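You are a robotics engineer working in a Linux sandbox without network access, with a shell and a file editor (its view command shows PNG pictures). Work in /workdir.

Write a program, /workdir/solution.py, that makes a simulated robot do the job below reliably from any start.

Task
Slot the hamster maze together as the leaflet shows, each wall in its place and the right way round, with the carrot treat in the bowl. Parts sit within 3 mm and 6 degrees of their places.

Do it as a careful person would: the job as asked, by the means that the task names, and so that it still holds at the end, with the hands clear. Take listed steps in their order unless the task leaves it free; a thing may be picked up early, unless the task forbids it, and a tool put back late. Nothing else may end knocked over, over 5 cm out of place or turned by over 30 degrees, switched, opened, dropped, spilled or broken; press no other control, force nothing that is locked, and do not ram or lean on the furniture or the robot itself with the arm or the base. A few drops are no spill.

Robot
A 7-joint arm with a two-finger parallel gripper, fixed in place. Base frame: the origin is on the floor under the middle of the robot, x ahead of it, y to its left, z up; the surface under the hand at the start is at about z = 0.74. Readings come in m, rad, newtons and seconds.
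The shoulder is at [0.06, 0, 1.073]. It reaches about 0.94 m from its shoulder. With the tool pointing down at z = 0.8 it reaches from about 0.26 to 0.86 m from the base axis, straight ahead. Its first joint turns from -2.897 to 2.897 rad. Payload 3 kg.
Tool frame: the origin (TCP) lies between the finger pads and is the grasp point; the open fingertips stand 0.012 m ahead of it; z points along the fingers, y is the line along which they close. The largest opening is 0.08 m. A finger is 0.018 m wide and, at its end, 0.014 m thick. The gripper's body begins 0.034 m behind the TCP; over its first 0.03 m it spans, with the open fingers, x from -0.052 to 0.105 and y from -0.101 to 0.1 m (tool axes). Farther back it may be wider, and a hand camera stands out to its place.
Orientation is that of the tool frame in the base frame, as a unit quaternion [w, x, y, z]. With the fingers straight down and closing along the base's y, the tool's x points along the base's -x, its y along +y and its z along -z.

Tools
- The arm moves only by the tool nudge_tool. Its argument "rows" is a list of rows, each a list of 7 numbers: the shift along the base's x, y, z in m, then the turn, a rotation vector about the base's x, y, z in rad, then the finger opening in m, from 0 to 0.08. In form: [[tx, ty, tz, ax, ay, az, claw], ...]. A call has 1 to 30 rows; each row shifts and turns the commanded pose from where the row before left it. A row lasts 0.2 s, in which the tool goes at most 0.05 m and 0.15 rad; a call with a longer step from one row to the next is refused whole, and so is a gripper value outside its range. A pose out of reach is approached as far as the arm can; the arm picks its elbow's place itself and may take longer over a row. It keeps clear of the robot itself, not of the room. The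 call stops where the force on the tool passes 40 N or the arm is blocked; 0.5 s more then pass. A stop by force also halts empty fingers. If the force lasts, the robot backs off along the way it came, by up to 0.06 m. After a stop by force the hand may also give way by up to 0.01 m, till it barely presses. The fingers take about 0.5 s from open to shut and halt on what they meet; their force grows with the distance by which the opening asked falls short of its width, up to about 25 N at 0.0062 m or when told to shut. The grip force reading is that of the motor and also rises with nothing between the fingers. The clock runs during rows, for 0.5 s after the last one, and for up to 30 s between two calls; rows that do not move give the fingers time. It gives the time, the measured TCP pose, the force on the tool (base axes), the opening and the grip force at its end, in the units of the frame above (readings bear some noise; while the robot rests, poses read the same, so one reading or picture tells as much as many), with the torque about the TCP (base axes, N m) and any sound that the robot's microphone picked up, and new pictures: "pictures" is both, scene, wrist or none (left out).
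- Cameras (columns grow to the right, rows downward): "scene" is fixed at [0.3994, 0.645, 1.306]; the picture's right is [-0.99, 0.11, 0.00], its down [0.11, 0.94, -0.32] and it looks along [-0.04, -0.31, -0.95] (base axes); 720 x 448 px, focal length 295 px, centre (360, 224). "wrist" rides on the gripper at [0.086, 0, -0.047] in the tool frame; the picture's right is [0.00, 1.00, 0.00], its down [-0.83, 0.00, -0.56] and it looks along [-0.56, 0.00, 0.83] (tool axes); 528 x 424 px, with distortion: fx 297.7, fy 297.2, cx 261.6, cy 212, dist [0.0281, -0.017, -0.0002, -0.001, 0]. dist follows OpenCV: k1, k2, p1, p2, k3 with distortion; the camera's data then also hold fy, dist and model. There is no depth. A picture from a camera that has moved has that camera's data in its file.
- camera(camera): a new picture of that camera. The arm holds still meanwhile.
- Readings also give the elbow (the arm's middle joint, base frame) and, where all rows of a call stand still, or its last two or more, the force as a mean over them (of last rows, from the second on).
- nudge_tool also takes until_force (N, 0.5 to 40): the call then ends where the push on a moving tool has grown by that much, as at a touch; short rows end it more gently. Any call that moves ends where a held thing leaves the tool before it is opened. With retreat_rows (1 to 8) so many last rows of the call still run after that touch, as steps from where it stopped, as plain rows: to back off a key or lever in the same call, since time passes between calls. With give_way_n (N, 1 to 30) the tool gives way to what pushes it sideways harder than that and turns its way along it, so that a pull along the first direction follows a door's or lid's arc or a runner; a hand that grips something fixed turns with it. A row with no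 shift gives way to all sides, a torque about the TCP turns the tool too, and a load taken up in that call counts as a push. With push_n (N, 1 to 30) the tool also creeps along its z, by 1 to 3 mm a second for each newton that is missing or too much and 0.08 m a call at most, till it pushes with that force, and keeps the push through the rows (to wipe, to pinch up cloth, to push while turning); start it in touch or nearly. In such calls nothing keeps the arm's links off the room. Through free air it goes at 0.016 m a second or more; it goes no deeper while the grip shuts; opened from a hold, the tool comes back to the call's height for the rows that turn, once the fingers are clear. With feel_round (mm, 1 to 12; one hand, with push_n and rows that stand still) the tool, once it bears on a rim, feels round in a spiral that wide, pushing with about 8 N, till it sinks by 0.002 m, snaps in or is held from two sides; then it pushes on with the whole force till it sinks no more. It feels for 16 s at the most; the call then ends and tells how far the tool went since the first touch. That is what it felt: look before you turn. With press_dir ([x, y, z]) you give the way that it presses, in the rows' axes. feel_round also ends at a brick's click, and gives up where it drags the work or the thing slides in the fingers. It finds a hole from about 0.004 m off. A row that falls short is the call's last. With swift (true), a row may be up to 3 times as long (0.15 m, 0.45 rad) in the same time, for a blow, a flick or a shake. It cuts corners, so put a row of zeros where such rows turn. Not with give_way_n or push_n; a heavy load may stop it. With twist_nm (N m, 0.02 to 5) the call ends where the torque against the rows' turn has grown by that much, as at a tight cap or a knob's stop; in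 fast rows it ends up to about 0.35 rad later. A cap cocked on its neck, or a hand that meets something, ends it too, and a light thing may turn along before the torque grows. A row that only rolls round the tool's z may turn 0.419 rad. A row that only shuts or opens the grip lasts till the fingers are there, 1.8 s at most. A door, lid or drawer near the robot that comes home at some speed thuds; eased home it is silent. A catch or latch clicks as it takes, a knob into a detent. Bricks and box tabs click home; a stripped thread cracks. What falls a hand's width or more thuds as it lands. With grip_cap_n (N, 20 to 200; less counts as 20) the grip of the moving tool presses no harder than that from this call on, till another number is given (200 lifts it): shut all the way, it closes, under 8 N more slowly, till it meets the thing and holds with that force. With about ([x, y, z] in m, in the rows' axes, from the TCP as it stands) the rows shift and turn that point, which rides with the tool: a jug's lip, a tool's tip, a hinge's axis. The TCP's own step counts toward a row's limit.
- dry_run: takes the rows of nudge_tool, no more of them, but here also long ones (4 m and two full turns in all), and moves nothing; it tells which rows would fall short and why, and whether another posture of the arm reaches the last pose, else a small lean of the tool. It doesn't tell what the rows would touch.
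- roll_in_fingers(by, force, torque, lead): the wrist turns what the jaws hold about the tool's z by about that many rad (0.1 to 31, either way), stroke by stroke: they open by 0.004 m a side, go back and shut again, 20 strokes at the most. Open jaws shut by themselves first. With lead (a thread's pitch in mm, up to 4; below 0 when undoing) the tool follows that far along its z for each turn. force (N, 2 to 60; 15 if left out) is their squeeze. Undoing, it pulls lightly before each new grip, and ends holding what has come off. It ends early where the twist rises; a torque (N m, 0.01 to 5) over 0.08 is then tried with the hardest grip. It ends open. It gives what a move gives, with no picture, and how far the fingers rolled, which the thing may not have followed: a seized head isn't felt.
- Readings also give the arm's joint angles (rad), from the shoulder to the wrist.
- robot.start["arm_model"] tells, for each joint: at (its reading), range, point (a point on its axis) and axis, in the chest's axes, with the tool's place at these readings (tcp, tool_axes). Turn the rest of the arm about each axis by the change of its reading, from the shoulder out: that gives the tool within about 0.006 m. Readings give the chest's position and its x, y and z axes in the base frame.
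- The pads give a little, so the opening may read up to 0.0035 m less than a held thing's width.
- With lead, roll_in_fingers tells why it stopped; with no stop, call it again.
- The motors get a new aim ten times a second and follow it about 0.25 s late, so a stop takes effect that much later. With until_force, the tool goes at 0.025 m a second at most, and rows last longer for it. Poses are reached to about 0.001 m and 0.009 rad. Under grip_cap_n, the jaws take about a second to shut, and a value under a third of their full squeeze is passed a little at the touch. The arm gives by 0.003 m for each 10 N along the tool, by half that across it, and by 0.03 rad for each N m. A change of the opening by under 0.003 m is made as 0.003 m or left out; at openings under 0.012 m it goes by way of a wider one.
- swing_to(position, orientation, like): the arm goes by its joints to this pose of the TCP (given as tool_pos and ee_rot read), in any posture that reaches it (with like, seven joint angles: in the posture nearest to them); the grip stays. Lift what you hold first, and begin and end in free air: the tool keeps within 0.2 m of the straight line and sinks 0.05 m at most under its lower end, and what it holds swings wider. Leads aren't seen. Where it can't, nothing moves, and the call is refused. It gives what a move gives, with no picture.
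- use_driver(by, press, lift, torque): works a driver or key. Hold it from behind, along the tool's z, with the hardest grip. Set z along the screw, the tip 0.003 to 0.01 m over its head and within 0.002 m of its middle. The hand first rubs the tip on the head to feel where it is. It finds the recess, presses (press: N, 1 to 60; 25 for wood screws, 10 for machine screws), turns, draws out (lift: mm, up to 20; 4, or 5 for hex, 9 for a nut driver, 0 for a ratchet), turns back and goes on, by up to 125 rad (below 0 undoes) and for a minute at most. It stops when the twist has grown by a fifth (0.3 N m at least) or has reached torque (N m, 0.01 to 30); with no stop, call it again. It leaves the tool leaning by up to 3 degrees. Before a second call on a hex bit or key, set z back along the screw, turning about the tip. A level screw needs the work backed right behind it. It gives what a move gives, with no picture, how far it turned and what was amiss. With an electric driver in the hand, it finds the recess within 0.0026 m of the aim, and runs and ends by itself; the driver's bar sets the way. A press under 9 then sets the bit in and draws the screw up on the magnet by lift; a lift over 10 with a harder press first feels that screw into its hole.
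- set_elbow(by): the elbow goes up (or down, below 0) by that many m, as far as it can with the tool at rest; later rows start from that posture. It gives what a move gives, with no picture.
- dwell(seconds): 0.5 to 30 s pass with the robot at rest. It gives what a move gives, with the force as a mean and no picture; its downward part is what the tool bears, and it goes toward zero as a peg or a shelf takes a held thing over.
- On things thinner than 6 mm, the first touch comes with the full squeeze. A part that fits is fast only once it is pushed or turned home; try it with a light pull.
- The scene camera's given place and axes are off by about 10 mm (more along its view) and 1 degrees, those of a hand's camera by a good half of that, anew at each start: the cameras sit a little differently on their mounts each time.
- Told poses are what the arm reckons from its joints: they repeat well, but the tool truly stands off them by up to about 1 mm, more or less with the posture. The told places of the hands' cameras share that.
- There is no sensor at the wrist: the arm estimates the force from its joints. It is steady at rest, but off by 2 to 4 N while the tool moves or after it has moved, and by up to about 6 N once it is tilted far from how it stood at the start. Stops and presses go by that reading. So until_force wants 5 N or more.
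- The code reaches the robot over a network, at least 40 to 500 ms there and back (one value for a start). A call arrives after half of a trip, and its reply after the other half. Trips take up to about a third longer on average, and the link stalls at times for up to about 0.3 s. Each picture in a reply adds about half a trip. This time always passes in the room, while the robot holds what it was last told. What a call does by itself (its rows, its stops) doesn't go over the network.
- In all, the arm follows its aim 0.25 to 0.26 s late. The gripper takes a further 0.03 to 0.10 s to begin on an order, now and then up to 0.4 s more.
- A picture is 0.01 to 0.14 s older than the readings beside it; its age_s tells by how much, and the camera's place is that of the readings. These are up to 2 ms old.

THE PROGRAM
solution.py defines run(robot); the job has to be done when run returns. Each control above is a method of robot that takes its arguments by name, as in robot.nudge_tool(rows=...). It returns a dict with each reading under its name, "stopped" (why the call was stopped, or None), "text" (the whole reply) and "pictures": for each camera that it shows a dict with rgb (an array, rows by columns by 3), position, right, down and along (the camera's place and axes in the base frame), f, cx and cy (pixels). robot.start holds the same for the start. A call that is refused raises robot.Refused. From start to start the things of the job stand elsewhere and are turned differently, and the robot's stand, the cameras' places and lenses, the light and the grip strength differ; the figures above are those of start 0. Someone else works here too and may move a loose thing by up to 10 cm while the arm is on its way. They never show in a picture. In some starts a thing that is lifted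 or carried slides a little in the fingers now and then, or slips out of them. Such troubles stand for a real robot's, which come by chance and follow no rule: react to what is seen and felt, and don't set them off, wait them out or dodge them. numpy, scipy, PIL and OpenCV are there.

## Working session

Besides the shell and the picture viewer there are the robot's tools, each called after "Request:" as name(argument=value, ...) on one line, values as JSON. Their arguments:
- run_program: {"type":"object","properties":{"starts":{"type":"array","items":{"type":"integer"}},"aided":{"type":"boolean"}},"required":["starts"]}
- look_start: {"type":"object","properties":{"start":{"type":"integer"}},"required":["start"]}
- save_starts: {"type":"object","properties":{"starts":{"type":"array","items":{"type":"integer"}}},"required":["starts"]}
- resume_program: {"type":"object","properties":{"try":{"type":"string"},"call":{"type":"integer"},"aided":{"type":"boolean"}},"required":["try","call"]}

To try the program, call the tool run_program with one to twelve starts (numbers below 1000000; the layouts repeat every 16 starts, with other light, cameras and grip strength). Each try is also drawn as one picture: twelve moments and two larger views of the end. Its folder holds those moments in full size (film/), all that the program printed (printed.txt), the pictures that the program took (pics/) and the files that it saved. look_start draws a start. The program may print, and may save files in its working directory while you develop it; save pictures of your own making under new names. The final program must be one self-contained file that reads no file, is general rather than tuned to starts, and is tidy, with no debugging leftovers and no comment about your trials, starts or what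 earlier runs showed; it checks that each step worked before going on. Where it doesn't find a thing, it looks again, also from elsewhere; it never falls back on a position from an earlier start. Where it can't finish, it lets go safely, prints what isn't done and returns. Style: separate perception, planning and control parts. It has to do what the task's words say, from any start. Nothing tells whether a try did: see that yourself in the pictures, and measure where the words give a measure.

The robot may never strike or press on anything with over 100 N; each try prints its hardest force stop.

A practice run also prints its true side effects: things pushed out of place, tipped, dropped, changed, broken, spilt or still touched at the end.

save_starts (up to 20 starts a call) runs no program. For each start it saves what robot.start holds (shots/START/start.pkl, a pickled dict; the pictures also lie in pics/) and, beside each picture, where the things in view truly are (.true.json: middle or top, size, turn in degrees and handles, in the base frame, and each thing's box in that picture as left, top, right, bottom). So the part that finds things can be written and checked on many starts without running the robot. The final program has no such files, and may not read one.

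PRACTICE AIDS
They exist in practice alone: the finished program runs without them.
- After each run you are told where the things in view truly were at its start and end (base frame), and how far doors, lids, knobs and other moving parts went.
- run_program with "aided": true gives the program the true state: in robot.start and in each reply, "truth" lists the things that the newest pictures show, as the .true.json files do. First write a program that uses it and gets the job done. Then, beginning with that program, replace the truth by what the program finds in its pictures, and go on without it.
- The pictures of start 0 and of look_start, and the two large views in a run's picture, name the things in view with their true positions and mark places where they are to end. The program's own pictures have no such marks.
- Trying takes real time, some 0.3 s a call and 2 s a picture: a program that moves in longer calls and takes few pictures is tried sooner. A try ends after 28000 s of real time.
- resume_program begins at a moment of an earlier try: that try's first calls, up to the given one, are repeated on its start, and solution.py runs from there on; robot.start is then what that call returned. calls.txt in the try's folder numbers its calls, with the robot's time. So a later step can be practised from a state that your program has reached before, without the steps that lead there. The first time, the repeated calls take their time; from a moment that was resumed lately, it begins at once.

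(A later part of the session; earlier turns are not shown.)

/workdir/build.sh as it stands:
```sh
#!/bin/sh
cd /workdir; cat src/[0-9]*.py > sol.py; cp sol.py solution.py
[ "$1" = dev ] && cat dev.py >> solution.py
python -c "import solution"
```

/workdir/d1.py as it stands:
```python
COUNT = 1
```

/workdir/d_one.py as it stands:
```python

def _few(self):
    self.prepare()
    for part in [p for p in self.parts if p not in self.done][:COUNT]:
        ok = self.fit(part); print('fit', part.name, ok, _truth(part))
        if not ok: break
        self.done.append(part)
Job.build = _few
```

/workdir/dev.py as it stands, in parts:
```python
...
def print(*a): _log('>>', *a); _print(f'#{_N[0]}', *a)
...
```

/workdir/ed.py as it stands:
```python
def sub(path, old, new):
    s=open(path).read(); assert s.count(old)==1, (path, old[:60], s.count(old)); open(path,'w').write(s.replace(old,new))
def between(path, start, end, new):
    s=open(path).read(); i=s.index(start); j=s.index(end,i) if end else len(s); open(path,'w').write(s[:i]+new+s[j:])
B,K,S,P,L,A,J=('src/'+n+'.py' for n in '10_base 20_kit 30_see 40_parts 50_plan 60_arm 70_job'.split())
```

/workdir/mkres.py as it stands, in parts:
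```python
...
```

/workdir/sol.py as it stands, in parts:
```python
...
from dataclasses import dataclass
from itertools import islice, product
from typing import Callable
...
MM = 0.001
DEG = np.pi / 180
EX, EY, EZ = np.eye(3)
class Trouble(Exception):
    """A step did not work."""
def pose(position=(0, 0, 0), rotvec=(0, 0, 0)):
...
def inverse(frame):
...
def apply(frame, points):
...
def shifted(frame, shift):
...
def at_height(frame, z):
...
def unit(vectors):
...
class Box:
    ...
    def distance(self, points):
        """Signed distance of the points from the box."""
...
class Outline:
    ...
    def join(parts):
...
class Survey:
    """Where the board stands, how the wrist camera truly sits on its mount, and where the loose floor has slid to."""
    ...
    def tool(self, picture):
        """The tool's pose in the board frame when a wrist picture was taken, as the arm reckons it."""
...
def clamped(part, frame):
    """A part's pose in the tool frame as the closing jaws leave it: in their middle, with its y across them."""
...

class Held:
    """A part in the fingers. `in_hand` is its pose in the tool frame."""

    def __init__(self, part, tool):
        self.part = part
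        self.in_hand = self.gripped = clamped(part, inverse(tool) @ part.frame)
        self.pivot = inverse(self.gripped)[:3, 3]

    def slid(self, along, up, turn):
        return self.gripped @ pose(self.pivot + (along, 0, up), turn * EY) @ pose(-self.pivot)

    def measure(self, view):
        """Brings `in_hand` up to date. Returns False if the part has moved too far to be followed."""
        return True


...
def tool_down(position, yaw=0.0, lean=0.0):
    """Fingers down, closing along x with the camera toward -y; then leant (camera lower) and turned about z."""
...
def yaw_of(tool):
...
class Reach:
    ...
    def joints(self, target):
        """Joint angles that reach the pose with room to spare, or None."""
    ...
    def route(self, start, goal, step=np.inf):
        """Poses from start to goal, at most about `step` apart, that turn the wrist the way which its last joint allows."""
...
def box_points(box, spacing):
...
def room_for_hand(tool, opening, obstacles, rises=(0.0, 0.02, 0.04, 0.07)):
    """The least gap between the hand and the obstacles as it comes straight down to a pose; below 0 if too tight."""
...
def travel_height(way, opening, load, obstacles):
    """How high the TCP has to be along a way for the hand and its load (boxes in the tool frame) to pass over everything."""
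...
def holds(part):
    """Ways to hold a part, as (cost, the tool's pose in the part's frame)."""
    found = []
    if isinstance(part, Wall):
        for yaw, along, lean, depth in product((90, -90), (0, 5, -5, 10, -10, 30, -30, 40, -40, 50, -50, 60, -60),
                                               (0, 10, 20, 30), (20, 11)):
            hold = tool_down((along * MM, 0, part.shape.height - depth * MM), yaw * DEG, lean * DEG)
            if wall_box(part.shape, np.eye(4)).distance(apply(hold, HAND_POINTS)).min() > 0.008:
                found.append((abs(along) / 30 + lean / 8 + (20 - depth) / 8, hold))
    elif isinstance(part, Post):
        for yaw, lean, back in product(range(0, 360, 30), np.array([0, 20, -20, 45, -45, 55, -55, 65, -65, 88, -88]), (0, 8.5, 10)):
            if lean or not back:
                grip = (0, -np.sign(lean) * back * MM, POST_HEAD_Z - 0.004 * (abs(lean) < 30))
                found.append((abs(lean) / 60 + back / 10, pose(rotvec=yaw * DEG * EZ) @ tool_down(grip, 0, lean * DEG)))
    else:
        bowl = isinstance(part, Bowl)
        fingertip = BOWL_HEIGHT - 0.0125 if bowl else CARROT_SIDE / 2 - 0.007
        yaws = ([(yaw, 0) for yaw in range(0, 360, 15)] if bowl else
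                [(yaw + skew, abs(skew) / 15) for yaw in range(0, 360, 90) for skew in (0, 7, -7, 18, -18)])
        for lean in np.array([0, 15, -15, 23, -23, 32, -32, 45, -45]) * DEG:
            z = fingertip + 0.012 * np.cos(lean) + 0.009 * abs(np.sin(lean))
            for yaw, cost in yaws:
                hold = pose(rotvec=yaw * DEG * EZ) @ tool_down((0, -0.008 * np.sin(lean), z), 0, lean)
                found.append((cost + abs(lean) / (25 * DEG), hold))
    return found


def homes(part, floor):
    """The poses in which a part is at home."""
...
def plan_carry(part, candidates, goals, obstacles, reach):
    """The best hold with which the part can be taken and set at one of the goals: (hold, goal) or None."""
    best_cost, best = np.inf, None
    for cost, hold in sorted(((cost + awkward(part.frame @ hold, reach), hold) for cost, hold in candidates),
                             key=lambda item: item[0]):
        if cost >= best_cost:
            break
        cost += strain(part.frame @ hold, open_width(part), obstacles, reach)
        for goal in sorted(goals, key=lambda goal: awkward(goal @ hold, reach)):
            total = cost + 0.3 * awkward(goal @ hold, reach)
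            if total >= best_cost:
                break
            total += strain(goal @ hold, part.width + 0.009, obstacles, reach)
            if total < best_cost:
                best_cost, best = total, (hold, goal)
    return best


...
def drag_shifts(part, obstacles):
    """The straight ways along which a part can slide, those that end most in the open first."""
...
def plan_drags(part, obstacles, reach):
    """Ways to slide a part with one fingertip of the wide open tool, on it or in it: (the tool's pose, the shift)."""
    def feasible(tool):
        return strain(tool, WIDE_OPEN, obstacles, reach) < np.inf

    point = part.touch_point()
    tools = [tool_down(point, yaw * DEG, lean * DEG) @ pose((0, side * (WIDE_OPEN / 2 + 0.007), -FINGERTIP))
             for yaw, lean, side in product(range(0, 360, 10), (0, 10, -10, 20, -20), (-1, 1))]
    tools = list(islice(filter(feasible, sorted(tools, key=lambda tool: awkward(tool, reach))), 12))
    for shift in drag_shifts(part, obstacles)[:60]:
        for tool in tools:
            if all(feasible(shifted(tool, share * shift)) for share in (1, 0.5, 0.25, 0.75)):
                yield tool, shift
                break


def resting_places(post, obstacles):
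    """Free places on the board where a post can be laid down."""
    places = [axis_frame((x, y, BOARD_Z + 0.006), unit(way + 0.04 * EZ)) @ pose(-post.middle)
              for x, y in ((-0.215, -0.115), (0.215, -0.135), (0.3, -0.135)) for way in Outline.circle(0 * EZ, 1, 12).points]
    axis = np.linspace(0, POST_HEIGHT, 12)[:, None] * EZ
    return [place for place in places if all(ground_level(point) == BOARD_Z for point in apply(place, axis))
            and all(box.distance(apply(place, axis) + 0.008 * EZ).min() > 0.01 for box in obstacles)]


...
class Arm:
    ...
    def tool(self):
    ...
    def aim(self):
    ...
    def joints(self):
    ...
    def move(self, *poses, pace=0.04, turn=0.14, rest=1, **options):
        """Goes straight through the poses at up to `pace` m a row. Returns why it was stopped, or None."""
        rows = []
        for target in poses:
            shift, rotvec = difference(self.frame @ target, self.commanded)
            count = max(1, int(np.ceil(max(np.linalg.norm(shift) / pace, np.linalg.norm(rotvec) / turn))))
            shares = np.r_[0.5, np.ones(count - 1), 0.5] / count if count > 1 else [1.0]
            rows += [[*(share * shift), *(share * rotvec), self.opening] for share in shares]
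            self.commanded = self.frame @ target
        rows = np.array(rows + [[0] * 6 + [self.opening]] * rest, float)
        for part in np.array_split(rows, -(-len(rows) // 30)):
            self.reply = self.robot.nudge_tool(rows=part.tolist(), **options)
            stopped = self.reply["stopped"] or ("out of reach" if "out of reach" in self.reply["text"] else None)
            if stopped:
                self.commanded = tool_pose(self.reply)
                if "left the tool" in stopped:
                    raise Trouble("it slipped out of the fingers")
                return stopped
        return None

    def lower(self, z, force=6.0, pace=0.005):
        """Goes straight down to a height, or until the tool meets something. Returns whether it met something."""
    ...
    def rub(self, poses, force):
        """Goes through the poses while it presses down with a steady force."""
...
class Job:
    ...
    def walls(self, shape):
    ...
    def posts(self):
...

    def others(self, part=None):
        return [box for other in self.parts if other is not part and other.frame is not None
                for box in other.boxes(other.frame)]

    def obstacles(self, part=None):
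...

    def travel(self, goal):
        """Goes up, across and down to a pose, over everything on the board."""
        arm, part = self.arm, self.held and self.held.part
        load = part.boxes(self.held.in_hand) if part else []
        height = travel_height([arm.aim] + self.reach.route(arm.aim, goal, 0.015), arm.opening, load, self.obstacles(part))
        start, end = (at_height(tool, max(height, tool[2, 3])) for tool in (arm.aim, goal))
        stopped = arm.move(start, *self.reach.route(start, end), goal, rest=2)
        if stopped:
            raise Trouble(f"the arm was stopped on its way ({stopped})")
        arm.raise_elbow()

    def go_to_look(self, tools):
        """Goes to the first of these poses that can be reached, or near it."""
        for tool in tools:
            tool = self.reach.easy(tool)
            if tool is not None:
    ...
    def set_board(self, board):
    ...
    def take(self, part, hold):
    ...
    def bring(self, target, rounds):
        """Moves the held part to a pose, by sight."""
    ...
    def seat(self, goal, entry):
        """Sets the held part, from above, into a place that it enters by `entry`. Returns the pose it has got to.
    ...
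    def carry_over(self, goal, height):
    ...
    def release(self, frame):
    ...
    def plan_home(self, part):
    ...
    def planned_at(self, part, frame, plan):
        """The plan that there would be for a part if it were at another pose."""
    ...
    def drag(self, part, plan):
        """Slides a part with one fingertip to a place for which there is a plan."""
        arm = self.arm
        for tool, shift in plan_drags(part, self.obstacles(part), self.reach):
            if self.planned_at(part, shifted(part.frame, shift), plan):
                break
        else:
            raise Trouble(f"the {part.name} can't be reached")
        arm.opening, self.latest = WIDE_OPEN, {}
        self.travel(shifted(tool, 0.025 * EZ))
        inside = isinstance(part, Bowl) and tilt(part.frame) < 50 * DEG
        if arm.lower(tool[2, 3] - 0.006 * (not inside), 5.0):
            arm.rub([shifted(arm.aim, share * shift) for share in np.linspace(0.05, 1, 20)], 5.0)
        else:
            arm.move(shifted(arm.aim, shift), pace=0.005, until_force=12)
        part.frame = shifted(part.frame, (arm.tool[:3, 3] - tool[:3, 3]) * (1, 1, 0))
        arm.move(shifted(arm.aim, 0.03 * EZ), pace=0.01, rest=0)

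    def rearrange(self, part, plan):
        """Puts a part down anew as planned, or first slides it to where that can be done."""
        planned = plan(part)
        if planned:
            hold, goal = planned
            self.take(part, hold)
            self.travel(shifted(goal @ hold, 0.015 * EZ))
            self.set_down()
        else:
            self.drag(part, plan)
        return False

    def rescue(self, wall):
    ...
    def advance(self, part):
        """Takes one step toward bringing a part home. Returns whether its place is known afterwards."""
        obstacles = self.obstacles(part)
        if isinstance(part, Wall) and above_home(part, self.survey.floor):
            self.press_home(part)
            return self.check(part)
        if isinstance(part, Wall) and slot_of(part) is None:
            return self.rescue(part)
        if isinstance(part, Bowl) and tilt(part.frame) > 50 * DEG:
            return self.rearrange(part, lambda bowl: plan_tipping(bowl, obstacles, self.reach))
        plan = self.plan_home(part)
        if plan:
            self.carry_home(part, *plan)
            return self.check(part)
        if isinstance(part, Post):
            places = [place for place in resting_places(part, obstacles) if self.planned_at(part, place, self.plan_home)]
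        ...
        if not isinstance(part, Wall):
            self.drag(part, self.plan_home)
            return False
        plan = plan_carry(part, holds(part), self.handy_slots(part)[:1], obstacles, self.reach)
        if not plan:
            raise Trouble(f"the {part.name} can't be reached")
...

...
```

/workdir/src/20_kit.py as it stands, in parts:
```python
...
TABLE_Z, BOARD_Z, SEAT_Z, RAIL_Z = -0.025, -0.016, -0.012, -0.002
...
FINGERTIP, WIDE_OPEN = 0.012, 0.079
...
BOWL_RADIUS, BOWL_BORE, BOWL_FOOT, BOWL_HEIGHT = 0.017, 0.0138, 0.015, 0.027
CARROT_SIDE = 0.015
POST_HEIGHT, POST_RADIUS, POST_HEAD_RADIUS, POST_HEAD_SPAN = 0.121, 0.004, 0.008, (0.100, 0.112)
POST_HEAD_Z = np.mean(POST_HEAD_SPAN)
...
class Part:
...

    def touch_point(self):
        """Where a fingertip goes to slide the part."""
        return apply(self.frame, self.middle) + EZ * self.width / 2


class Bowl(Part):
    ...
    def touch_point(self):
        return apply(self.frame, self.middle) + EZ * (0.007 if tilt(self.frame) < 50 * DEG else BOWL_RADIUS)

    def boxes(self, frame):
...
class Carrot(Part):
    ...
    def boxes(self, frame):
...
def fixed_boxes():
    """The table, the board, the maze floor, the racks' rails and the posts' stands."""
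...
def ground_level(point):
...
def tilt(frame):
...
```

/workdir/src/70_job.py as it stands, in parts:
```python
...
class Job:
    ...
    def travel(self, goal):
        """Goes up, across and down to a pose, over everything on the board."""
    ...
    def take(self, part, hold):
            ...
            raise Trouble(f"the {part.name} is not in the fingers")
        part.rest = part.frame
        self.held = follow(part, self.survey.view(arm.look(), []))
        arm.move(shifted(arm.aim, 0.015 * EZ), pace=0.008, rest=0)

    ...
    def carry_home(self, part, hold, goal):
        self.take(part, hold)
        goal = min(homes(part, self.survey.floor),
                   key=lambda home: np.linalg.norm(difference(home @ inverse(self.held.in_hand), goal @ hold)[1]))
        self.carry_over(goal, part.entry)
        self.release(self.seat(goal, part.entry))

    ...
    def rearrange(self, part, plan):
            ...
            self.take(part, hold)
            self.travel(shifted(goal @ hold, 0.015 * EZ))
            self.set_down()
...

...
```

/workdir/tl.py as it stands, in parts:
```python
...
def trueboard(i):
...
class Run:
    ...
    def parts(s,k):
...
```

```bash
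cd /workdir && cut -c1-170 runs/014_start31/log.txt | grep -v "^   #" | head -30; grep -A7 " drag c" runs/014_start31/log.txt | head -18 | cut -c1-170
```

```text
== bowl (call 16)
 locate pic2 0.75 c[-273.9 -163.5   -2.6] yaw 0.0 roll 0.0 pitch 0.0
 found pic2 c[-273.9 -163.5   -2.6] yaw 0.0 roll 0.0 pitch 0.0 TRUE c[-273.4 -163.9   -4.9] yaw -61 tilt 0 z[-16.  11.]
 take c[-273.9 -163.5   -2.6] yaw 0.0 roll 0.0 pitch 0.0 hold [ 0.   0.  26.5] lean -0 TRUE c[-273.4 -163.9   -4.9] yaw -61 tilt 0 z[-16.  11.]
>> bowl: the bowl is no longer where it was
 locate pic6 0.80 c[-258.1  -85.2   -2.8] yaw -0.0 roll 0.0 pitch -0.0
 found pic6 c[-258.1  -85.2   -2.8] yaw -0.0 roll 0.0 pitch -0.0 TRUE c[-257.1  -85.4   -4.8] yaw -61 tilt 0 z[-16.  11.]
 drag c[-258.1  -85.2   -2.8] yaw -0.0 roll 0.0 pitch -0.0
 dragged c[-228.8  -93.3   -2.8] yaw -0.0 roll 0.0 pitch -0.0
 locate pic9 0.82 c[-257.3  -85.9   -2.7] yaw 0.0 roll -0.0 pitch 0.0
 found pic9 c[-257.3  -85.9   -2.7] yaw 0.0 roll -0.0 pitch 0.0 TRUE c[-256.4  -86.1   -4.8] yaw -60 tilt 0 z[-16.  11.]
 drag c[-257.3  -85.9   -2.7] yaw 0.0 roll -0.0 pitch 0.0
 dragged c[-227.5  -94.    -2.7] yaw 0.0 roll -0.0 pitch 0.0
 locate pic12 0.82 c[-256.8  -86.1   -2.5] yaw 0.0 roll 0.0 pitch 0.0
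 found pic12 c[-256.8  -86.1   -2.5] yaw 0.0 roll 0.0 pitch 0.0 TRUE c[-256.4  -86.1   -4.8] yaw -59 tilt 0 z[-16.  11.]
 drag c[-256.8  -86.1   -2.5] yaw 0.0 roll 0.0 pitch 0.0
 dragged c[-227.6  -93.3   -2.5] yaw 0.0 roll 0.0 pitch 0.0
 locate pic15 0.80 c[-256.1  -86.2   -2.6] yaw 0.0 roll 0.0 pitch 0.0
 found pic15 c[-256.1  -86.2   -2.6] yaw 0.0 roll 0.0 pitch 0.0 TRUE c[-255.7  -86.8   -4.8] yaw -59 tilt 0 z[-16.  11.]
 drag c[-256.1  -86.2   -2.6] yaw 0.0 roll 0.0 pitch 0.0
 dragged c[-225.5  -93.6   -2.6] yaw 0.0 roll 0.0 pitch 0.0
 locate pic18 0.83 c[-255.3  -84.9   -2.8] yaw 0.0 roll 0.0 pitch -0.0
 found pic18 c[-255.3  -84.9   -2.8] yaw 0.0 roll 0.0 pitch -0.0 TRUE c[-255.   -84.7   -4.8] yaw -65 tilt 0 z[-16.  11.]
 drag c[-255.3  -84.9   -2.8] yaw 0.0 roll 0.0 pitch -0.0
 dragged c[-223.9  -91.1   -2.8] yaw 0.0 roll 0.0 pitch -0.0
 locate pic21 0.80 c[-254.1  -84.4   -2.7] yaw -0.0 roll 0.0 pitch 0.0
 found pic21 c[-254.1  -84.4   -2.7] yaw -0.0 roll 0.0 pitch 0.0 TRUE c[-253.6  -84.7   -4.8] yaw -68 tilt 0 z[-16.  11.]
 drag c[-254.1  -84.4   -2.7] yaw -0.0 roll 0.0 pitch 0.0
>> bowl: the bowl can't be reached
 locate pic24 0.83 c[-254.   -84.4   -2.8] yaw -0.0 roll 0.0 pitch 0.0
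 drag c[-258.1  -85.2   -2.8] yaw -0.0 roll 0.0 pitch -0.0
   #33 nudge t81 at[-214.3 -101.8   41.5] off[ 0.2 -0.6  0.3] [-0.1 -0.1 -0.2] F[-0.5  1.2  1.9] gap 79.0 q3 0.52 
   #34 nudge t83 at[-214.2 -101.2   16.5] off[ 0.2 -0.   0.3] [-0.1 -0.1 -0.2] F[-1.1 -0.6  1.4] gap 79.0 q3 0.45 
   #35 nudge t85 at[-185.1 -109.2   16.4] off[ 0.4 -0.3  0.1] [-0.1 -0.1 -0.2] F[-1.1  1.9 -0.3] gap 79.0 q3 0.45 
   #36 nudge t87 at[-185.4 -109.1   46.7] off[ 0.  -0.2  0.4] [-0.  -0.2 -0.2] F[-0.9  0.9  0.4] gap 79.0 q3 0.52 
 dragged c[-228.8  -93.3   -2.8] yaw -0.0 roll 0.0 pitch -0.0
   #37 nudge t93 at[-219.6 -199.3  204.2] off[ 0.4 -0.1  1. ] [-0.  -0.2  0.1] F[-0.7  0.8  0.1] gap 79.0 q3 0.77 
   #38 set_e t94 at[-219.9 -199.4  204.3] off[ 0.1 -0.2  1.1] [-0.  -0.2  0.2] F[-0.3  0.1  1. ] gap 79.0 q3 0.62  out of reach, approached as far as the arm can: row 1
--
 drag c[-257.3  -85.9   -2.7] yaw 0.0 roll -0.0 pitch 0.0
   #46 nudge t122 at[-213.1 -102.6   42.4] off[ 0.5 -0.8  1.1] [ 0.1  0.  -0.1] F[1.3 1.3 2. ] gap 79.0 q3 0.76 
   #47 set_e t124 at[-213.  -102.6   42.2] off[ 0.7 -0.8  0.9] [ 0.1  0.2 -0.1] F[-1.3 -1.3 -0. ] gap 79.0 q3 0.44  out of reach, approached as far as the arm can: row 1
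   #48 nudge t126 at[-212.7 -102.3   17.1] off[ 1.  -0.5  0.8] [ 0.1  0.  -0.1] F[ 0.9 -0.5  1.9] gap 79.0 q3 0.38 
   #49 nudge t128 at[-183.8 -110.    17.2] off[ 0.8 -0.4  0.8] [ 0.1  0.  -0.1] F[-0.6  0.4 -0.3] gap 79.0 q3 0.38 
   #50 nudge t130 at[-183.9 -110.3   47.2] off[ 0.7 -0.8  0.8] [ 0.1  0.  -0.1] F[ 0.6 -0.6 -1.3] gap 79.0 q3 0.46 
 dragged c[-227.5  -94.    -2.7] yaw 0.0 roll -0.0 pitch 0.0
   #51 nudge t136 at[-218.9 -199.   204.2] off[1.1 0.2 1. ] [-0.2  0.2  0. ] F[-0.4 -0.1 -0.2] gap 79.0 q3 0.71 
--
```

```bash
cd /workdir && python - <<'E'
from ed import *
sub(K,'EZ * (0.007 if tilt','EZ * (0.001 if tilt')
sub(L,'''    tools = [tool_down(point, yaw * DEG, lean * DEG) @ pose((0, side * (WIDE_OPEN / 2 + 0.007), -FINGERTIP))
             for yaw, lean, side in product(range(0, 360, 10), (0, 10, -10, 20, -20), (-1, 1))]
''','''    tools = [tool_down(point, yaw * DEG, lean * DEG) @ pose(rotvec=-side * roll * DEG * EX)
             @ pose((0, side * (WIDE_OPEN / 2 + 0.007), -FINGERTIP))
             for yaw, lean, roll, side in product(range(0, 360, 10), (0, 12, -12), (0, 5), (-1, 1))]
''')
E
./build.sh dev; cat > t_x.py <<'E'
from tl import *
L=pickle.load(open('runs/013_start31/log.pkl','rb')); R=Run('013_start31')
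class Rb: start={**pickle.load(open('shots/15/start.pkl','rb')),**L['start']}
J=Job(Rb); J.survey=R.sv; J.set_board(R.sv.board)
for p,(f,r,d) in zip(J.parts,L['state'][max(L['state'])]['frames']): p.frame=f
b=J.parts[0]; t=time.time()
for T,s in islice(plan_drags(b,J.obstacles(b),J.reach),4): print(round(time.time()-t,1),s*1000,T[:3,3]*1000,yaw_of(T)/DEG,np.arccos(-T[2,2])/DEG, apply(T,[(0,-.047,.012),(0,.047,.012)])[:,2]*1000)
print(time.time()-t)
E
python t_x.py
```

```text
4.0012242794036865
```

```bash
cd /workdir && cat >> t_x.py <<'E'
ob=J.obstacles(b)
for depth in (6,8,10,12):
  pt=apply(b.frame,(0,0,.027-depth*MM)); out=[]
  for yaw,lean,roll,side,op in product(range(0,360,5),(0,10,-10,20,-20),(0,5),(-1,1),(.079,.05,.03)):
    T=tool_down(pt,yaw*DEG,lean*DEG)@pose(rotvec=-side*roll*DEG*EX)@pose((0,side*(op/2+.007),-FINGERTIP))
    r=room_for_hand(T,op,ob)
    if r>-.002: out.append((round(r*1000,1),yaw,lean,roll,side,op,J.reach.joints(T) is not None))
  print(depth,len(out),sorted(out)[::-1][:6])
print([ (p.name,p.frame[:2,3]*1000) for p in J.parts[2:] if np.linalg.norm(p.frame[:2,3]-b.frame[:2,3])<.12])
E
python t_x.py
```

```text
3.9354569911956787
6 96 [(np.float64(1.0), 160, 0, 0, 1, 0.079, True), (np.float64(-0.1), 195, 0, 5, -1, 0.05, True), (np.float64(-0.1), 185, 0, 0, -1, 0.03, True), (np.float64(-0.1), 175, 0, 0, 1, 0.03, True), (np.float64(-0.1), 170, 0, 5, 1, 0.05, True), (np.float64(-0.1), 165, 0, 5, 1, 0.05, True)]
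8 66 [(np.float64(0.9), 160, 0, 0, 1, 0.079, True), (np.float64(-0.1), 185, 0, 0, -1, 0.03, True), (np.float64(-0.1), 175, 0, 0, 1, 0.03, True), (np.float64(-0.1), 170, 0, 5, 1, 0.05, True), (np.float64(-0.3), 195, 0, 5, -1, 0.05, True), (np.float64(-0.3), 165, 0, 5, 1, 0.05, True)]
10 657 [(np.float64(-0.0), 325, 20, 0, 1, 0.05, True), (np.float64(-0.0), 305, 10, 0, 1, 0.03, True), (np.float64(-0.0), 275, 20, 0, 1, 0.05, False), (np.float64(-0.0), 265, -20, 0, 1, 0.05, True), (np.float64(-0.0), 235, -10, 0, 1, 0.03, False), (np.float64(-0.0), 215, -20, 0, 1, 0.05, False)]
12 506 [(np.float64(-0.0), 315, -20, 5, 1, 0.03, True), (np.float64(-0.0), 310, -20, 5, 1, 0.03, True), (np.float64(-0.0), 290, 20, 5, 1, 0.03, False), (np.float64(-0.0), 285, 20, 5, 1, 0.03, False), (np.float64(-0.0), 275, 20, 0, 1, 0.05, False), (np.float64(-0.0), 265, -20, 0, 1, 0.05, True)]
[('blue long wall', array([-303.05,  -39.  ])), ('green long wall', array([-303.04,   11.  ])), ('red post', array([-300., -109.])), ('green post', array([-360., -109.]))]
```

```bash
cd /workdir && nproc && cat > t_mv.py <<'E'
from tl import *
from multiprocessing import Pool
def job(i):
    class Rb: start=pickle.load(open(f'shots/{i}/start.pkl','rb'))
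    J=Job(Rb); J.survey=Survey.__new__(Survey); J.survey.floor=np.eye(4); J.set_board(trueboard(i)); return J
def truth(i,name):
    for f in glob.glob(f'shots/{i}/pics/*.true.json')+glob.glob(f'shots/{i}/*.true.json'):
        d=json.load(open(f)); d=d if isinstance(d,list) else d.get('things',d)
        for t in d:
            if name in t['name']: return apply(inverse(trueboard(i)),t['centre'])
def one(a):
    i,k=a; rng=np.random.default_rng(i*100+k); J=job(i); part=J.parts[k%2]; c=truth(i,part.name)
    if c is None: return None
    if k%2: J.parts[0].frame=J.parts[0].home
    for _ in range(100):
        an=rng.uniform(0,2*np.pi); p=c+rng.uniform(.05,.1)*np.array([np.cos(an),np.sin(an),0]); lv=ground_level(p)
        r=part.width/2+.004
        if lv==0 or p[1]<-.225: continue
        if any(b.distance(np.r_[p[:2],lv+.008])<r and box_points(b,np.inf)[:,2].max()>lv+.001 for b in J.obstacles(part)): continue
        break
    part.frame=pose((*p[:2],lv+(CARROT_SIDE/2 if k%2 else 0)),rng.uniform(0,6)*EZ)
    if J.plan_home(part): return (i,part.name,p[:2]*1000,'home')
    for T,s in plan_drags(part,J.obstacles(part),J.reach):
        if J.planned_at(part,shifted(part.frame,s),J.plan_home): return (i,part.name,p[:2]*1000,'drag')
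    return (i,part.name,p[:2]*1000,'none')
if __name__=='__main__':
    print([(i,np.round(truth(i,'bowl')[:2]*1000).tolist(),np.round(truth(i,'carrot')[:2]*1000).tolist()) for i in range(16) if truth(i,'bowl') is not None and truth(i,'carrot') is not None])
    R=[r for r in Pool(4).map(one,[(i,k) for i in range(16) for k in range(8)],1) if r]
    from collections import Counter
    print(Counter((r[1],r[3]) for r in R))
    print([(r[0],r[1][0],np.round(r[2]).astype(int).tolist(),r[3]) for r in R if r[3]!='home'])
E
OMP_NUM_THREADS=1 timeout 550 python t_mv.py
```

```text
2
[(0, [-172.0, -172.0], [120.0, -144.0]), (1, [-225.0, -197.0], [190.0, -169.0]), (2, [-156.0, -195.0], [156.0, -161.0]), (3, [-211.0, -190.0], [240.0, -199.0]), (4, [-172.0, -128.0], [162.0, -66.0]), (6, [-247.0, -196.0], [156.0, -167.0]), (7, [-244.0, -102.0], [207.0, -174.0]), (8, [-253.0, -149.0], [112.0, -145.0]), (9, [-210.0, -127.0], [265.0, -197.0]), (10, [-180.0, -137.0], [133.0, -175.0]), (11, [-252.0, -127.0], [102.0, -169.0]), (12, [-192.0, -134.0], [128.0, -160.0]), (13, [-246.0, -132.0], [118.0, -196.0]), (14, [-239.0, -148.0], [90.0, -199.0]), (15, [-274.0, -164.0], [117.0, -145.0])]
Counter({('carrot', 'home'): 58, ('bowl', 'home'): 55, ('bowl', 'none'): 5, ('bowl', 'drag'): 4, ('carrot', 'drag'): 1, ('carrot', 'none'): 1})
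[(1, 'c', [167, -112], 'drag'), (4, 'c', [253, -88], 'none'), (6, 'b', [-259, -102], 'drag'), (7, 'b', [-309, -72], 'none'), (9, 'b', [-257, -107], 'drag'), (10, 'b', [-221, -69], 'none'), (11, 'b', [-231, -69], 'none'), (11, 'b', [-303, -141], 'none'), (12, 'b', [-219, -75], 'drag'), (14, 'b', [-302, -71], 'none'), (14, 'b', [-221, -74], 'drag')]
```

```bash
cd /workdir
python - <<'E'
from ed import *
sub(K,'''

    def touch_point(self):
        return apply(self.frame, self.middle) + EZ * (0.001 if tilt(self.frame) < 50 * DEG else BOWL_RADIUS)''','')
sub(K,'''
    def touch_point(self):
        """Where a fingertip goes to slide the part."""
        return apply(self.frame, self.middle) + EZ * self.width / 2
''','')
sub(K,'''    def touch_point(self):
        return apply(self.frame, POST_HEAD_Z * EZ) + EZ * POST_HEAD_RADIUS

''','')
sub(L,'point = part.touch_point()','point = apply(part.frame, POST_HEAD_Z * EZ if isinstance(part, Post) else part.middle) + EZ * part.width / 2')
sub(L,'with one fingertip of the wide open tool, on it or in it:','under one fingertip of the wide open tool:')
sub(L,'def resting_places(','''def plan_rakes(part, post, obstacles, reach):
    """Ways to slide the bowl or the carrot with a post's tip, in it or behind it: (hold, the post's pose, its shift)."""
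    middle = apply(part.frame, part.middle)
    inside = isinstance(part, Bowl) and tilt(part.frame) < 20 * DEG
    back, slack = (0.0, BOWL_BORE - POST_RADIUS) if inside else (0.7 * part.width + 0.007, 0.2 * part.width + 0.003)
    for shift in drag_shifts(part, obstacles):
        tip = np.r_[(middle - back * unit(shift))[:2], ground_level(middle) + (0.007 if inside else 0.003)]
        if min(box.distance(tip + 0.007 * EZ) for box in obstacles) > 0.007:
            plan = plan_carry(post, holds(post), [pose(tip, turn * DEG * EZ) for turn in range(0, 360, 30)], obstacles, reach)
            if plan:
                yield *plan, shift + slack * unit(shift), shift


def resting_places(''')
sub(J,'''        inside = isinstance(part, Bowl) and tilt(part.frame) < 50 * DEG
        if arm.lower(tool[2, 3] - 0.006 * (not inside), 5.0):
            arm.rub([shifted(arm.aim, share * shift) for share in np.linspace(0.05, 1, 20)], 5.0)
        else:
            arm.move(shifted(arm.aim, shift), pace=0.005, until_force=12)
''','''        if arm.lower(tool[2, 3] - 0.008, 5.0):
            arm.rub([shifted(arm.aim, share * shift) for share in np.linspace(0.05, 1, 20)], 5.0)
''')
sub(J,'''    def rearrange(self''','''    def rake(self, part, plan):
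        """Slides the bowl or the carrot to a place for which there is a plan, with a post that then goes back."""
        arm, post = self.arm, min(self.posts(), key=lambda post: np.linalg.norm(post.frame[:3, 3] - part.frame[:3, 3]))
        obstacles = fixed_boxes() + self.others(part, post)
        for hold, start, stroke, shift in plan_rakes(part, post, obstacles, self.reach):
            if self.planned_at(part, shifted(part.frame, shift), plan):
                break
        else:
            raise Trouble(f"the {part.name} can't be reached")
        self.take(post, hold)
        self.carry_over(start, BOWL_HEIGHT)
        self.bring(shifted(start, (BOWL_HEIGHT + 0.01) * EZ), 2)
        if not arm.lower((start @ inverse(self.held.in_hand))[2, 3]):
            arm.move(shifted(arm.aim, stroke), pace=0.005, until_force=10)
            part.frame = shifted(part.frame, shift)
        self.carry_over(post.rest, post.entry)
        self.release(self.seat(post.rest, RAIL_Z - BOARD_Z))

    def rearrange(self''')
sub(J,'''        else:
            self.drag(part, plan)
''','''        elif isinstance(part, Post):
            self.drag(part, plan)
        else:
            self.rake(part, plan)
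''')
sub(J,'''            self.drag(part, self.plan_home)
''','''            self.rake(part, self.plan_home)
''')
sub(J,'''    def others(self, part=None):
        return [box for other in self.parts if other is not part and other.frame is not None
''','''    def others(self, *parts):
        return [box for other in self.parts if other not in parts and other.frame is not None
''')
E
python mkres.py 013_start31 16 d_one.py d1.py
```

```text
013_start31 [0, 0, 0, 0, 0, 0, 0, 0, 0, 0, 0, 0, 0]
```

Request:
resume_program(try="013_start31", call=16, aided=true)

```text
start 31: the program ran to its end; ended at 177 s after 77 calls; force stops 0; side effects: none; picture: runs/015_start31/film.png
truly, at the start (base frame, m): green long wall middle [0.317, 0.566, 0.79], turned -45.0 degrees; yellow long wall middle [0.388, 0.637, 0.79], turned -45.0 degrees; blue long wall middle [0.282, 0.531, 0.79], turned -45.0 degrees; brown long wall middle [0.353, 0.602, 0.79], turned -45.0 degrees; brown cross wall middle [0.698, 0.193, 0.784], turned -45.0 degrees; red cross wall middle [0.762, 0.129, 0.784], turned -45.0 degrees; white cross wall middle [0.666, 0.225, 0.784], turned -45.0 degrees; pink cross wall middle [0.73, 0.161, 0.784], turned -45.0 degrees; brown cross wall middle [0.793, 0.098, 0.784], turned -45.0 degrees; green marker post middle [0.192, 0.522, 0.809], turned -45.0 degrees; red marker post middle [0.235, 0.479, 0.809], turned -45.0 degrees; treat bowl middle [0.214, 0.422, 0.762], turned -106.0 degrees; carrot treat middle [0.504, 0.159, 0.756], turned -145.0 degrees; hamster maze work board middle [0.5, 0.349, 0.752], turned -45.0 degrees; maze floor middle [0.524, 0.344, 0.757], turned -45.0 degrees
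truly, at the end (base frame, m): green long wall middle [0.318, 0.566, 0.79], turned -45.0 degrees; yellow long wall middle [0.388, 0.637, 0.79], turned -45.0 degrees; blue long wall middle [0.282, 0.531, 0.79], turned -45.0 degrees; brown long wall middle [0.353, 0.602, 0.79], turned -45.0 degrees; brown cross wall middle [0.698, 0.193, 0.784], turned -45.0 degrees; red cross wall middle [0.762, 0.129, 0.784], turned -45.0 degrees; white cross wall middle [0.666, 0.225, 0.784], turned -45.0 degrees; pink cross wall middle [0.73, 0.161, 0.784], turned -45.0 degrees; brown cross wall middle [0.793, 0.098, 0.784], turned -45.0 degrees; green marker post middle [0.192, 0.522, 0.809], turned -45.0 degrees; red marker post middle [0.235, 0.479, 0.809], turned 167.0 degrees; treat bowl middle [0.553, 0.245, 0.766], turned -123.0 degrees; carrot treat middle [0.504, 0.159, 0.756], turned -145.0 degrees; maze floor middle [0.524, 0.344, 0.757], turned -45.0 degrees; hamster maze work board middle [0.5, 0.349, 0.752], turned -45.0 degrees; leaflet middle [0.77, 0.561, 0.873], turned -62.0 degrees
#24 bowl: the bowl is no longer where it was
#93 fit bowl True TRUE c[ 91.5 -49.4  -0.3] yaw -78 tilt 0 z[-12.  15.]
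#93 Not done: the carrot is not in its place.
#93 Not done: the blue long wall is not in its place.
#93 Not done: the brown long wall is not in its place.
#93 Not done: the green long wall is not in its place.
#93 Not done: the yellow long wall is not in its place.
#93 Not done: the white cross wall is not in its place.
#93 Not done: the red cross wall is not in its place.
#93 Not done: the brown cross wall is not in its place.
#93 Not done: the brown cross wall is not in its place.
#93 Not done: the pink cross wall is not in its place.
#93 Not done: the red post is not in its place.
#93 Not done: the green post is not in its place.
calls [77] pics 27 real 134
```

```bash
cd /workdir && python - <<'E'
from ed import *
sub(P,'''class Held:
''','''def as_held(part, frame, hold):
    """A part's pose, turned about its own z as `clamped` will turn it for this hold."""
    return frame @ hold @ clamped(part, inverse(hold))


class Held:
''')
sub(L,'best_cost, best = total, (hold, goal)','best_cost, best = total, (hold, as_held(part, goal, hold))')
sub(J,'part.rest = part.frame\n','part.rest = as_held(part, part.frame, hold)\n')
between(J,'        goal = min(homes(part, self.survey.floor),\n','        self.carry_over(goal, part.entry)','')
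sub(J,'self.travel(shifted(goal @ hold, 0.015 * EZ))','self.travel(shifted(goal @ inverse(self.held.in_hand), 0.015 * EZ))')
E
cat > d1.py <<'E'
DROPS = [(-230, -109, 20, 2, 3, 0), (-60, -109, 40, 4, 2, 0), (30, -50, 80, -3, 3, 0), (-180, -100, 40, -4, -4, 0)]
E
sed -i 's/    for part in job.parts:\n        if part not in job.done//' src/70_job.py
python - <<'E'
from ed import *
between(J,'    for part in job.parts:\n        if part not in job.done',None,'''    left = [part.name for part in job.parts if part not in job.done]
    print(f"Not in place: {', '.join(left)}." if left else "The maze is complete.")
''')
E
python mkres.py 013_start28 261 dev_drop.py d1.py
```

```text
013_start28 [1, 1, 1, 1, 1, 1, 1, 1, 1, 1, 1, 0, 0]
```

Request:
resume_program(try="013_start28", call=261, aided=true)

```text
start 28: the program ran to its end; ended at 567 s after 97 calls; force stops 0; side effects: maze marker1 on the floor; picture: runs/016_start28/film.png
truly, at the start (base frame, m): green long wall middle [0.353, 0.602, 0.79], turned -45.0 degrees; yellow long wall middle [0.424, 0.672, 0.79], turned -45.0 degrees; blue long wall middle [0.317, 0.566, 0.79], turned -45.0 degrees; brown long wall middle [0.388, 0.637, 0.79], turned -45.0 degrees; brown cross wall middle [0.733, 0.228, 0.784], turned -45.0 degrees; red cross wall middle [0.797, 0.165, 0.784], turned -45.0 degrees; white cross wall middle [0.701, 0.26, 0.784], turned -45.0 degrees; pink cross wall middle [0.765, 0.197, 0.784], turned -45.0 degrees; brown cross wall middle [0.829, 0.133, 0.784], turned -45.0 degrees; green marker post middle [0.228, 0.557, 0.809], turned -45.0 degrees; red marker post middle [0.27, 0.515, 0.809], turned -45.0 degrees; treat bowl middle [0.329, 0.421, 0.762], turned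 -71.0 degrees; carrot treat middle [0.537, 0.176, 0.756], turned 49.0 degrees; maze floor middle [0.559, 0.38, 0.757], turned -45.0 degrees; hamster maze work board middle [0.535, 0.384, 0.752], turned -45.0 degrees
truly, at the end (base frame, m): green long wall middle [0.503, 0.324, 0.794], turned -45.0 degrees; yellow long wall middle [0.546, 0.367, 0.794], turned -45.0 degrees; blue long wall middle [0.589, 0.409, 0.794], turned -45.0 degrees; brown long wall middle [0.631, 0.451, 0.794], turned -45.0 degrees; brown cross wall middle [0.483, 0.473, 0.8], turned -45.0 degrees; red cross wall middle [0.525, 0.43, 0.8], turned -45.0 degrees; white cross wall middle [0.568, 0.388, 0.8], turned -45.0 degrees; pink cross wall middle [0.61, 0.346, 0.8], turned -45.0 degrees; brown cross wall middle [0.652, 0.303, 0.8], turned -45.0 degrees; green marker post middle [0.228, 0.557, 0.809], turned -45.0 degrees; red marker post middle [0.245, 0.131, 0.006], turned -19.0 degrees; blue t-shirt middle [1.11, 0.28, 0.775], its own corners (two of the hem, then the upper outer ends) [[1.06, 0.22, 0.745], [1.104, 0.277, 0.745], [1.217, 0.244, 0.745], [1.018, 0.295, 0.745]], the middle of its top edge [1.187, 0.322, 0.749], 20% lying open
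#270 drop: it slipped out of the fingers
#271 DROP 0 call 271 pic 2
#279 found c[-299.9 -109.1   45. ] yaw -141.7 roll 0.1 pitch -0.0 TRUE c[-300.  -109.3   43.8] yaw 5 tilt 0 z[-16. 105.]
#300 fit True TRUE c[  90.3 -108.5   48.2] yaw -32 tilt 0 z[-12. 109.]
#310 DROP 1 call 310 pic 15
#358 the red post was not found
#358 Not in place: red post, green post.
calls [79] pics 39 real 99
```

```bash
cd /workdir && python - <<'E'
from ed import *
between(J,'    def travel(self, goal):','        if stopped:\n','''    def travel(self, goal):
        """Goes up, across and down to a pose, over everything on the board.

        A post would roll off the table if it fell near the edge, so it is carried over the middle of the board.
        """
        arm, part = self.arm, self.held and self.held.part
        corners = [arm.aim, goal]
        if isinstance(part, Post) and abs(goal[0, 3] - arm.aim[0, 3]) > 0.05:
            inner = [shifted(tool, max(-0.01 - tool[1, 3], 0) * EY) for tool in corners]
            corners[1:1] = [tool for tool in inner if self.reach.joints(at_height(tool, 0.22)) is not None]
        way = [tool for leg in pairwise(corners) for tool in self.reach.route(*leg, 0.015)]
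        height = travel_height([arm.aim] + way, arm.opening, part.boxes(self.held.in_hand) if part else [], self.obstacles(part))
        corners = [at_height(tool, max(height, tool[2, 3])) for tool in corners]
        stopped = arm.move(corners[0], *(tool for leg in pairwise(corners) for tool in self.reach.route(*leg)), goal, rest=2)
''')
sub(B,'import islice, product','import islice, pairwise, product')
E
python --version
cat > d1.py <<'E'
DROPS = [(-300, -20, 100, 2, 3, 0), (-200, -10, 100, 4, 2, 0), (-95, -10, 100, -3, 3, 0), (-30, -10, 100, -4, -4, 0), (30, 10, 100, 2, -4, 0), (-60,-100,10,-8,0,0)]
E
python mkres.py 013_start28 261 dev_drop.py d1.py
```

```text
Python 3.13.15
013_start28 [1, 1, 1, 1, 1, 1, 1, 1, 1, 1, 1, 0, 0]
```

Request:
resume_program(try="013_start28", call=261, aided=true)

```text
start 28: the program ran to its end; ended at 1093 s after 271 calls; force stops 0; side effects: none; picture: runs/017_start28/film.png
truly, at the start (base frame, m): green long wall middle [0.353, 0.602, 0.79], turned -45.0 degrees; yellow long wall middle [0.424, 0.672, 0.79], turned -45.0 degrees; blue long wall middle [0.317, 0.566, 0.79], turned -45.0 degrees; brown long wall middle [0.388, 0.637, 0.79], turned -45.0 degrees; brown cross wall middle [0.733, 0.228, 0.784], turned -45.0 degrees; red cross wall middle [0.797, 0.165, 0.784], turned -45.0 degrees; white cross wall middle [0.701, 0.26, 0.784], turned -45.0 degrees; pink cross wall middle [0.765, 0.197, 0.784], turned -45.0 degrees; brown cross wall middle [0.829, 0.133, 0.784], turned -45.0 degrees; green marker post middle [0.228, 0.557, 0.809], turned -45.0 degrees; red marker post middle [0.27, 0.515, 0.809], turned -45.0 degrees; treat bowl middle [0.329, 0.421, 0.762], turned -71.0 degrees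; carrot treat middle [0.537, 0.176, 0.756], turned 49.0 degrees; maze floor middle [0.559, 0.38, 0.757], turned -45.0 degrees; hamster maze work board middle [0.535, 0.384, 0.752], turned -45.0 degrees
truly, at the end (base frame, m): green long wall middle [0.503, 0.324, 0.794], turned -45.0 degrees; yellow long wall middle [0.546, 0.366, 0.794], turned -45.0 degrees; blue long wall middle [0.588, 0.409, 0.794], turned -45.0 degrees; brown long wall middle [0.631, 0.451, 0.794], turned -45.0 degrees; brown cross wall middle [0.483, 0.472, 0.8], turned -45.0 degrees; red cross wall middle [0.525, 0.43, 0.8], turned -45.0 degrees; white cross wall middle [0.568, 0.388, 0.8], turned -45.0 degrees; pink cross wall middle [0.61, 0.345, 0.8], turned -45.0 degrees; brown cross wall middle [0.652, 0.303, 0.8], turned -45.0 degrees; green marker post middle [0.228, 0.557, 0.809], turned -45.0 degrees; red marker post middle [0.528, 0.252, 0.771], turned -129.0 degrees; treat bowl middle [0.589, 0.281, 0.766], turned -71.0 degrees; maze floor middle [0.559, 0.379, 0.757], turned -45.0 degrees; hamster maze work board middle [0.535, 0.384, 0.752], turned -45.0 degrees; leaflet middle [0.772, 0.631, 0.873], turned -48.0 degrees
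#272 DROP 0 call 272 pic 2
#288 found c[-291.8  -96.3   -9.6] yaw 52.9 roll 86.5 pitch -0.0 TRUE c[-291.5  -96.5  -10.2] yaw 46 tilt 88 z[-22.   3.]
#357 fit True TRUE c[  90.3 -108.5   48.2] yaw 51 tilt 0 z[-12. 109.]
#367 DROP 1 call 367 pic 35
#375 found c[-163.   -58.6   -9.5] yaw 15.8 roll 86.5 pitch -0.0 TRUE c[-162.8  -58.1  -10.1] yaw 14 tilt 88 z[-23.   4.]
#478 red post: the red post is no longer where it was
#488 red post: the red post can't be reached
#498 red post: the red post can't be reached
#509 red post: the red post can't be reached
#519 red post: the red post can't be reached
#530 red post: the red post can't be reached
#532 fit False TRUE c[  68.5 -112.1    6.2] yaw -84 tilt 88 z[-7. 20.]
#532 Not in place: red post, green post.
calls [87, 157] pics 92 real 703
```

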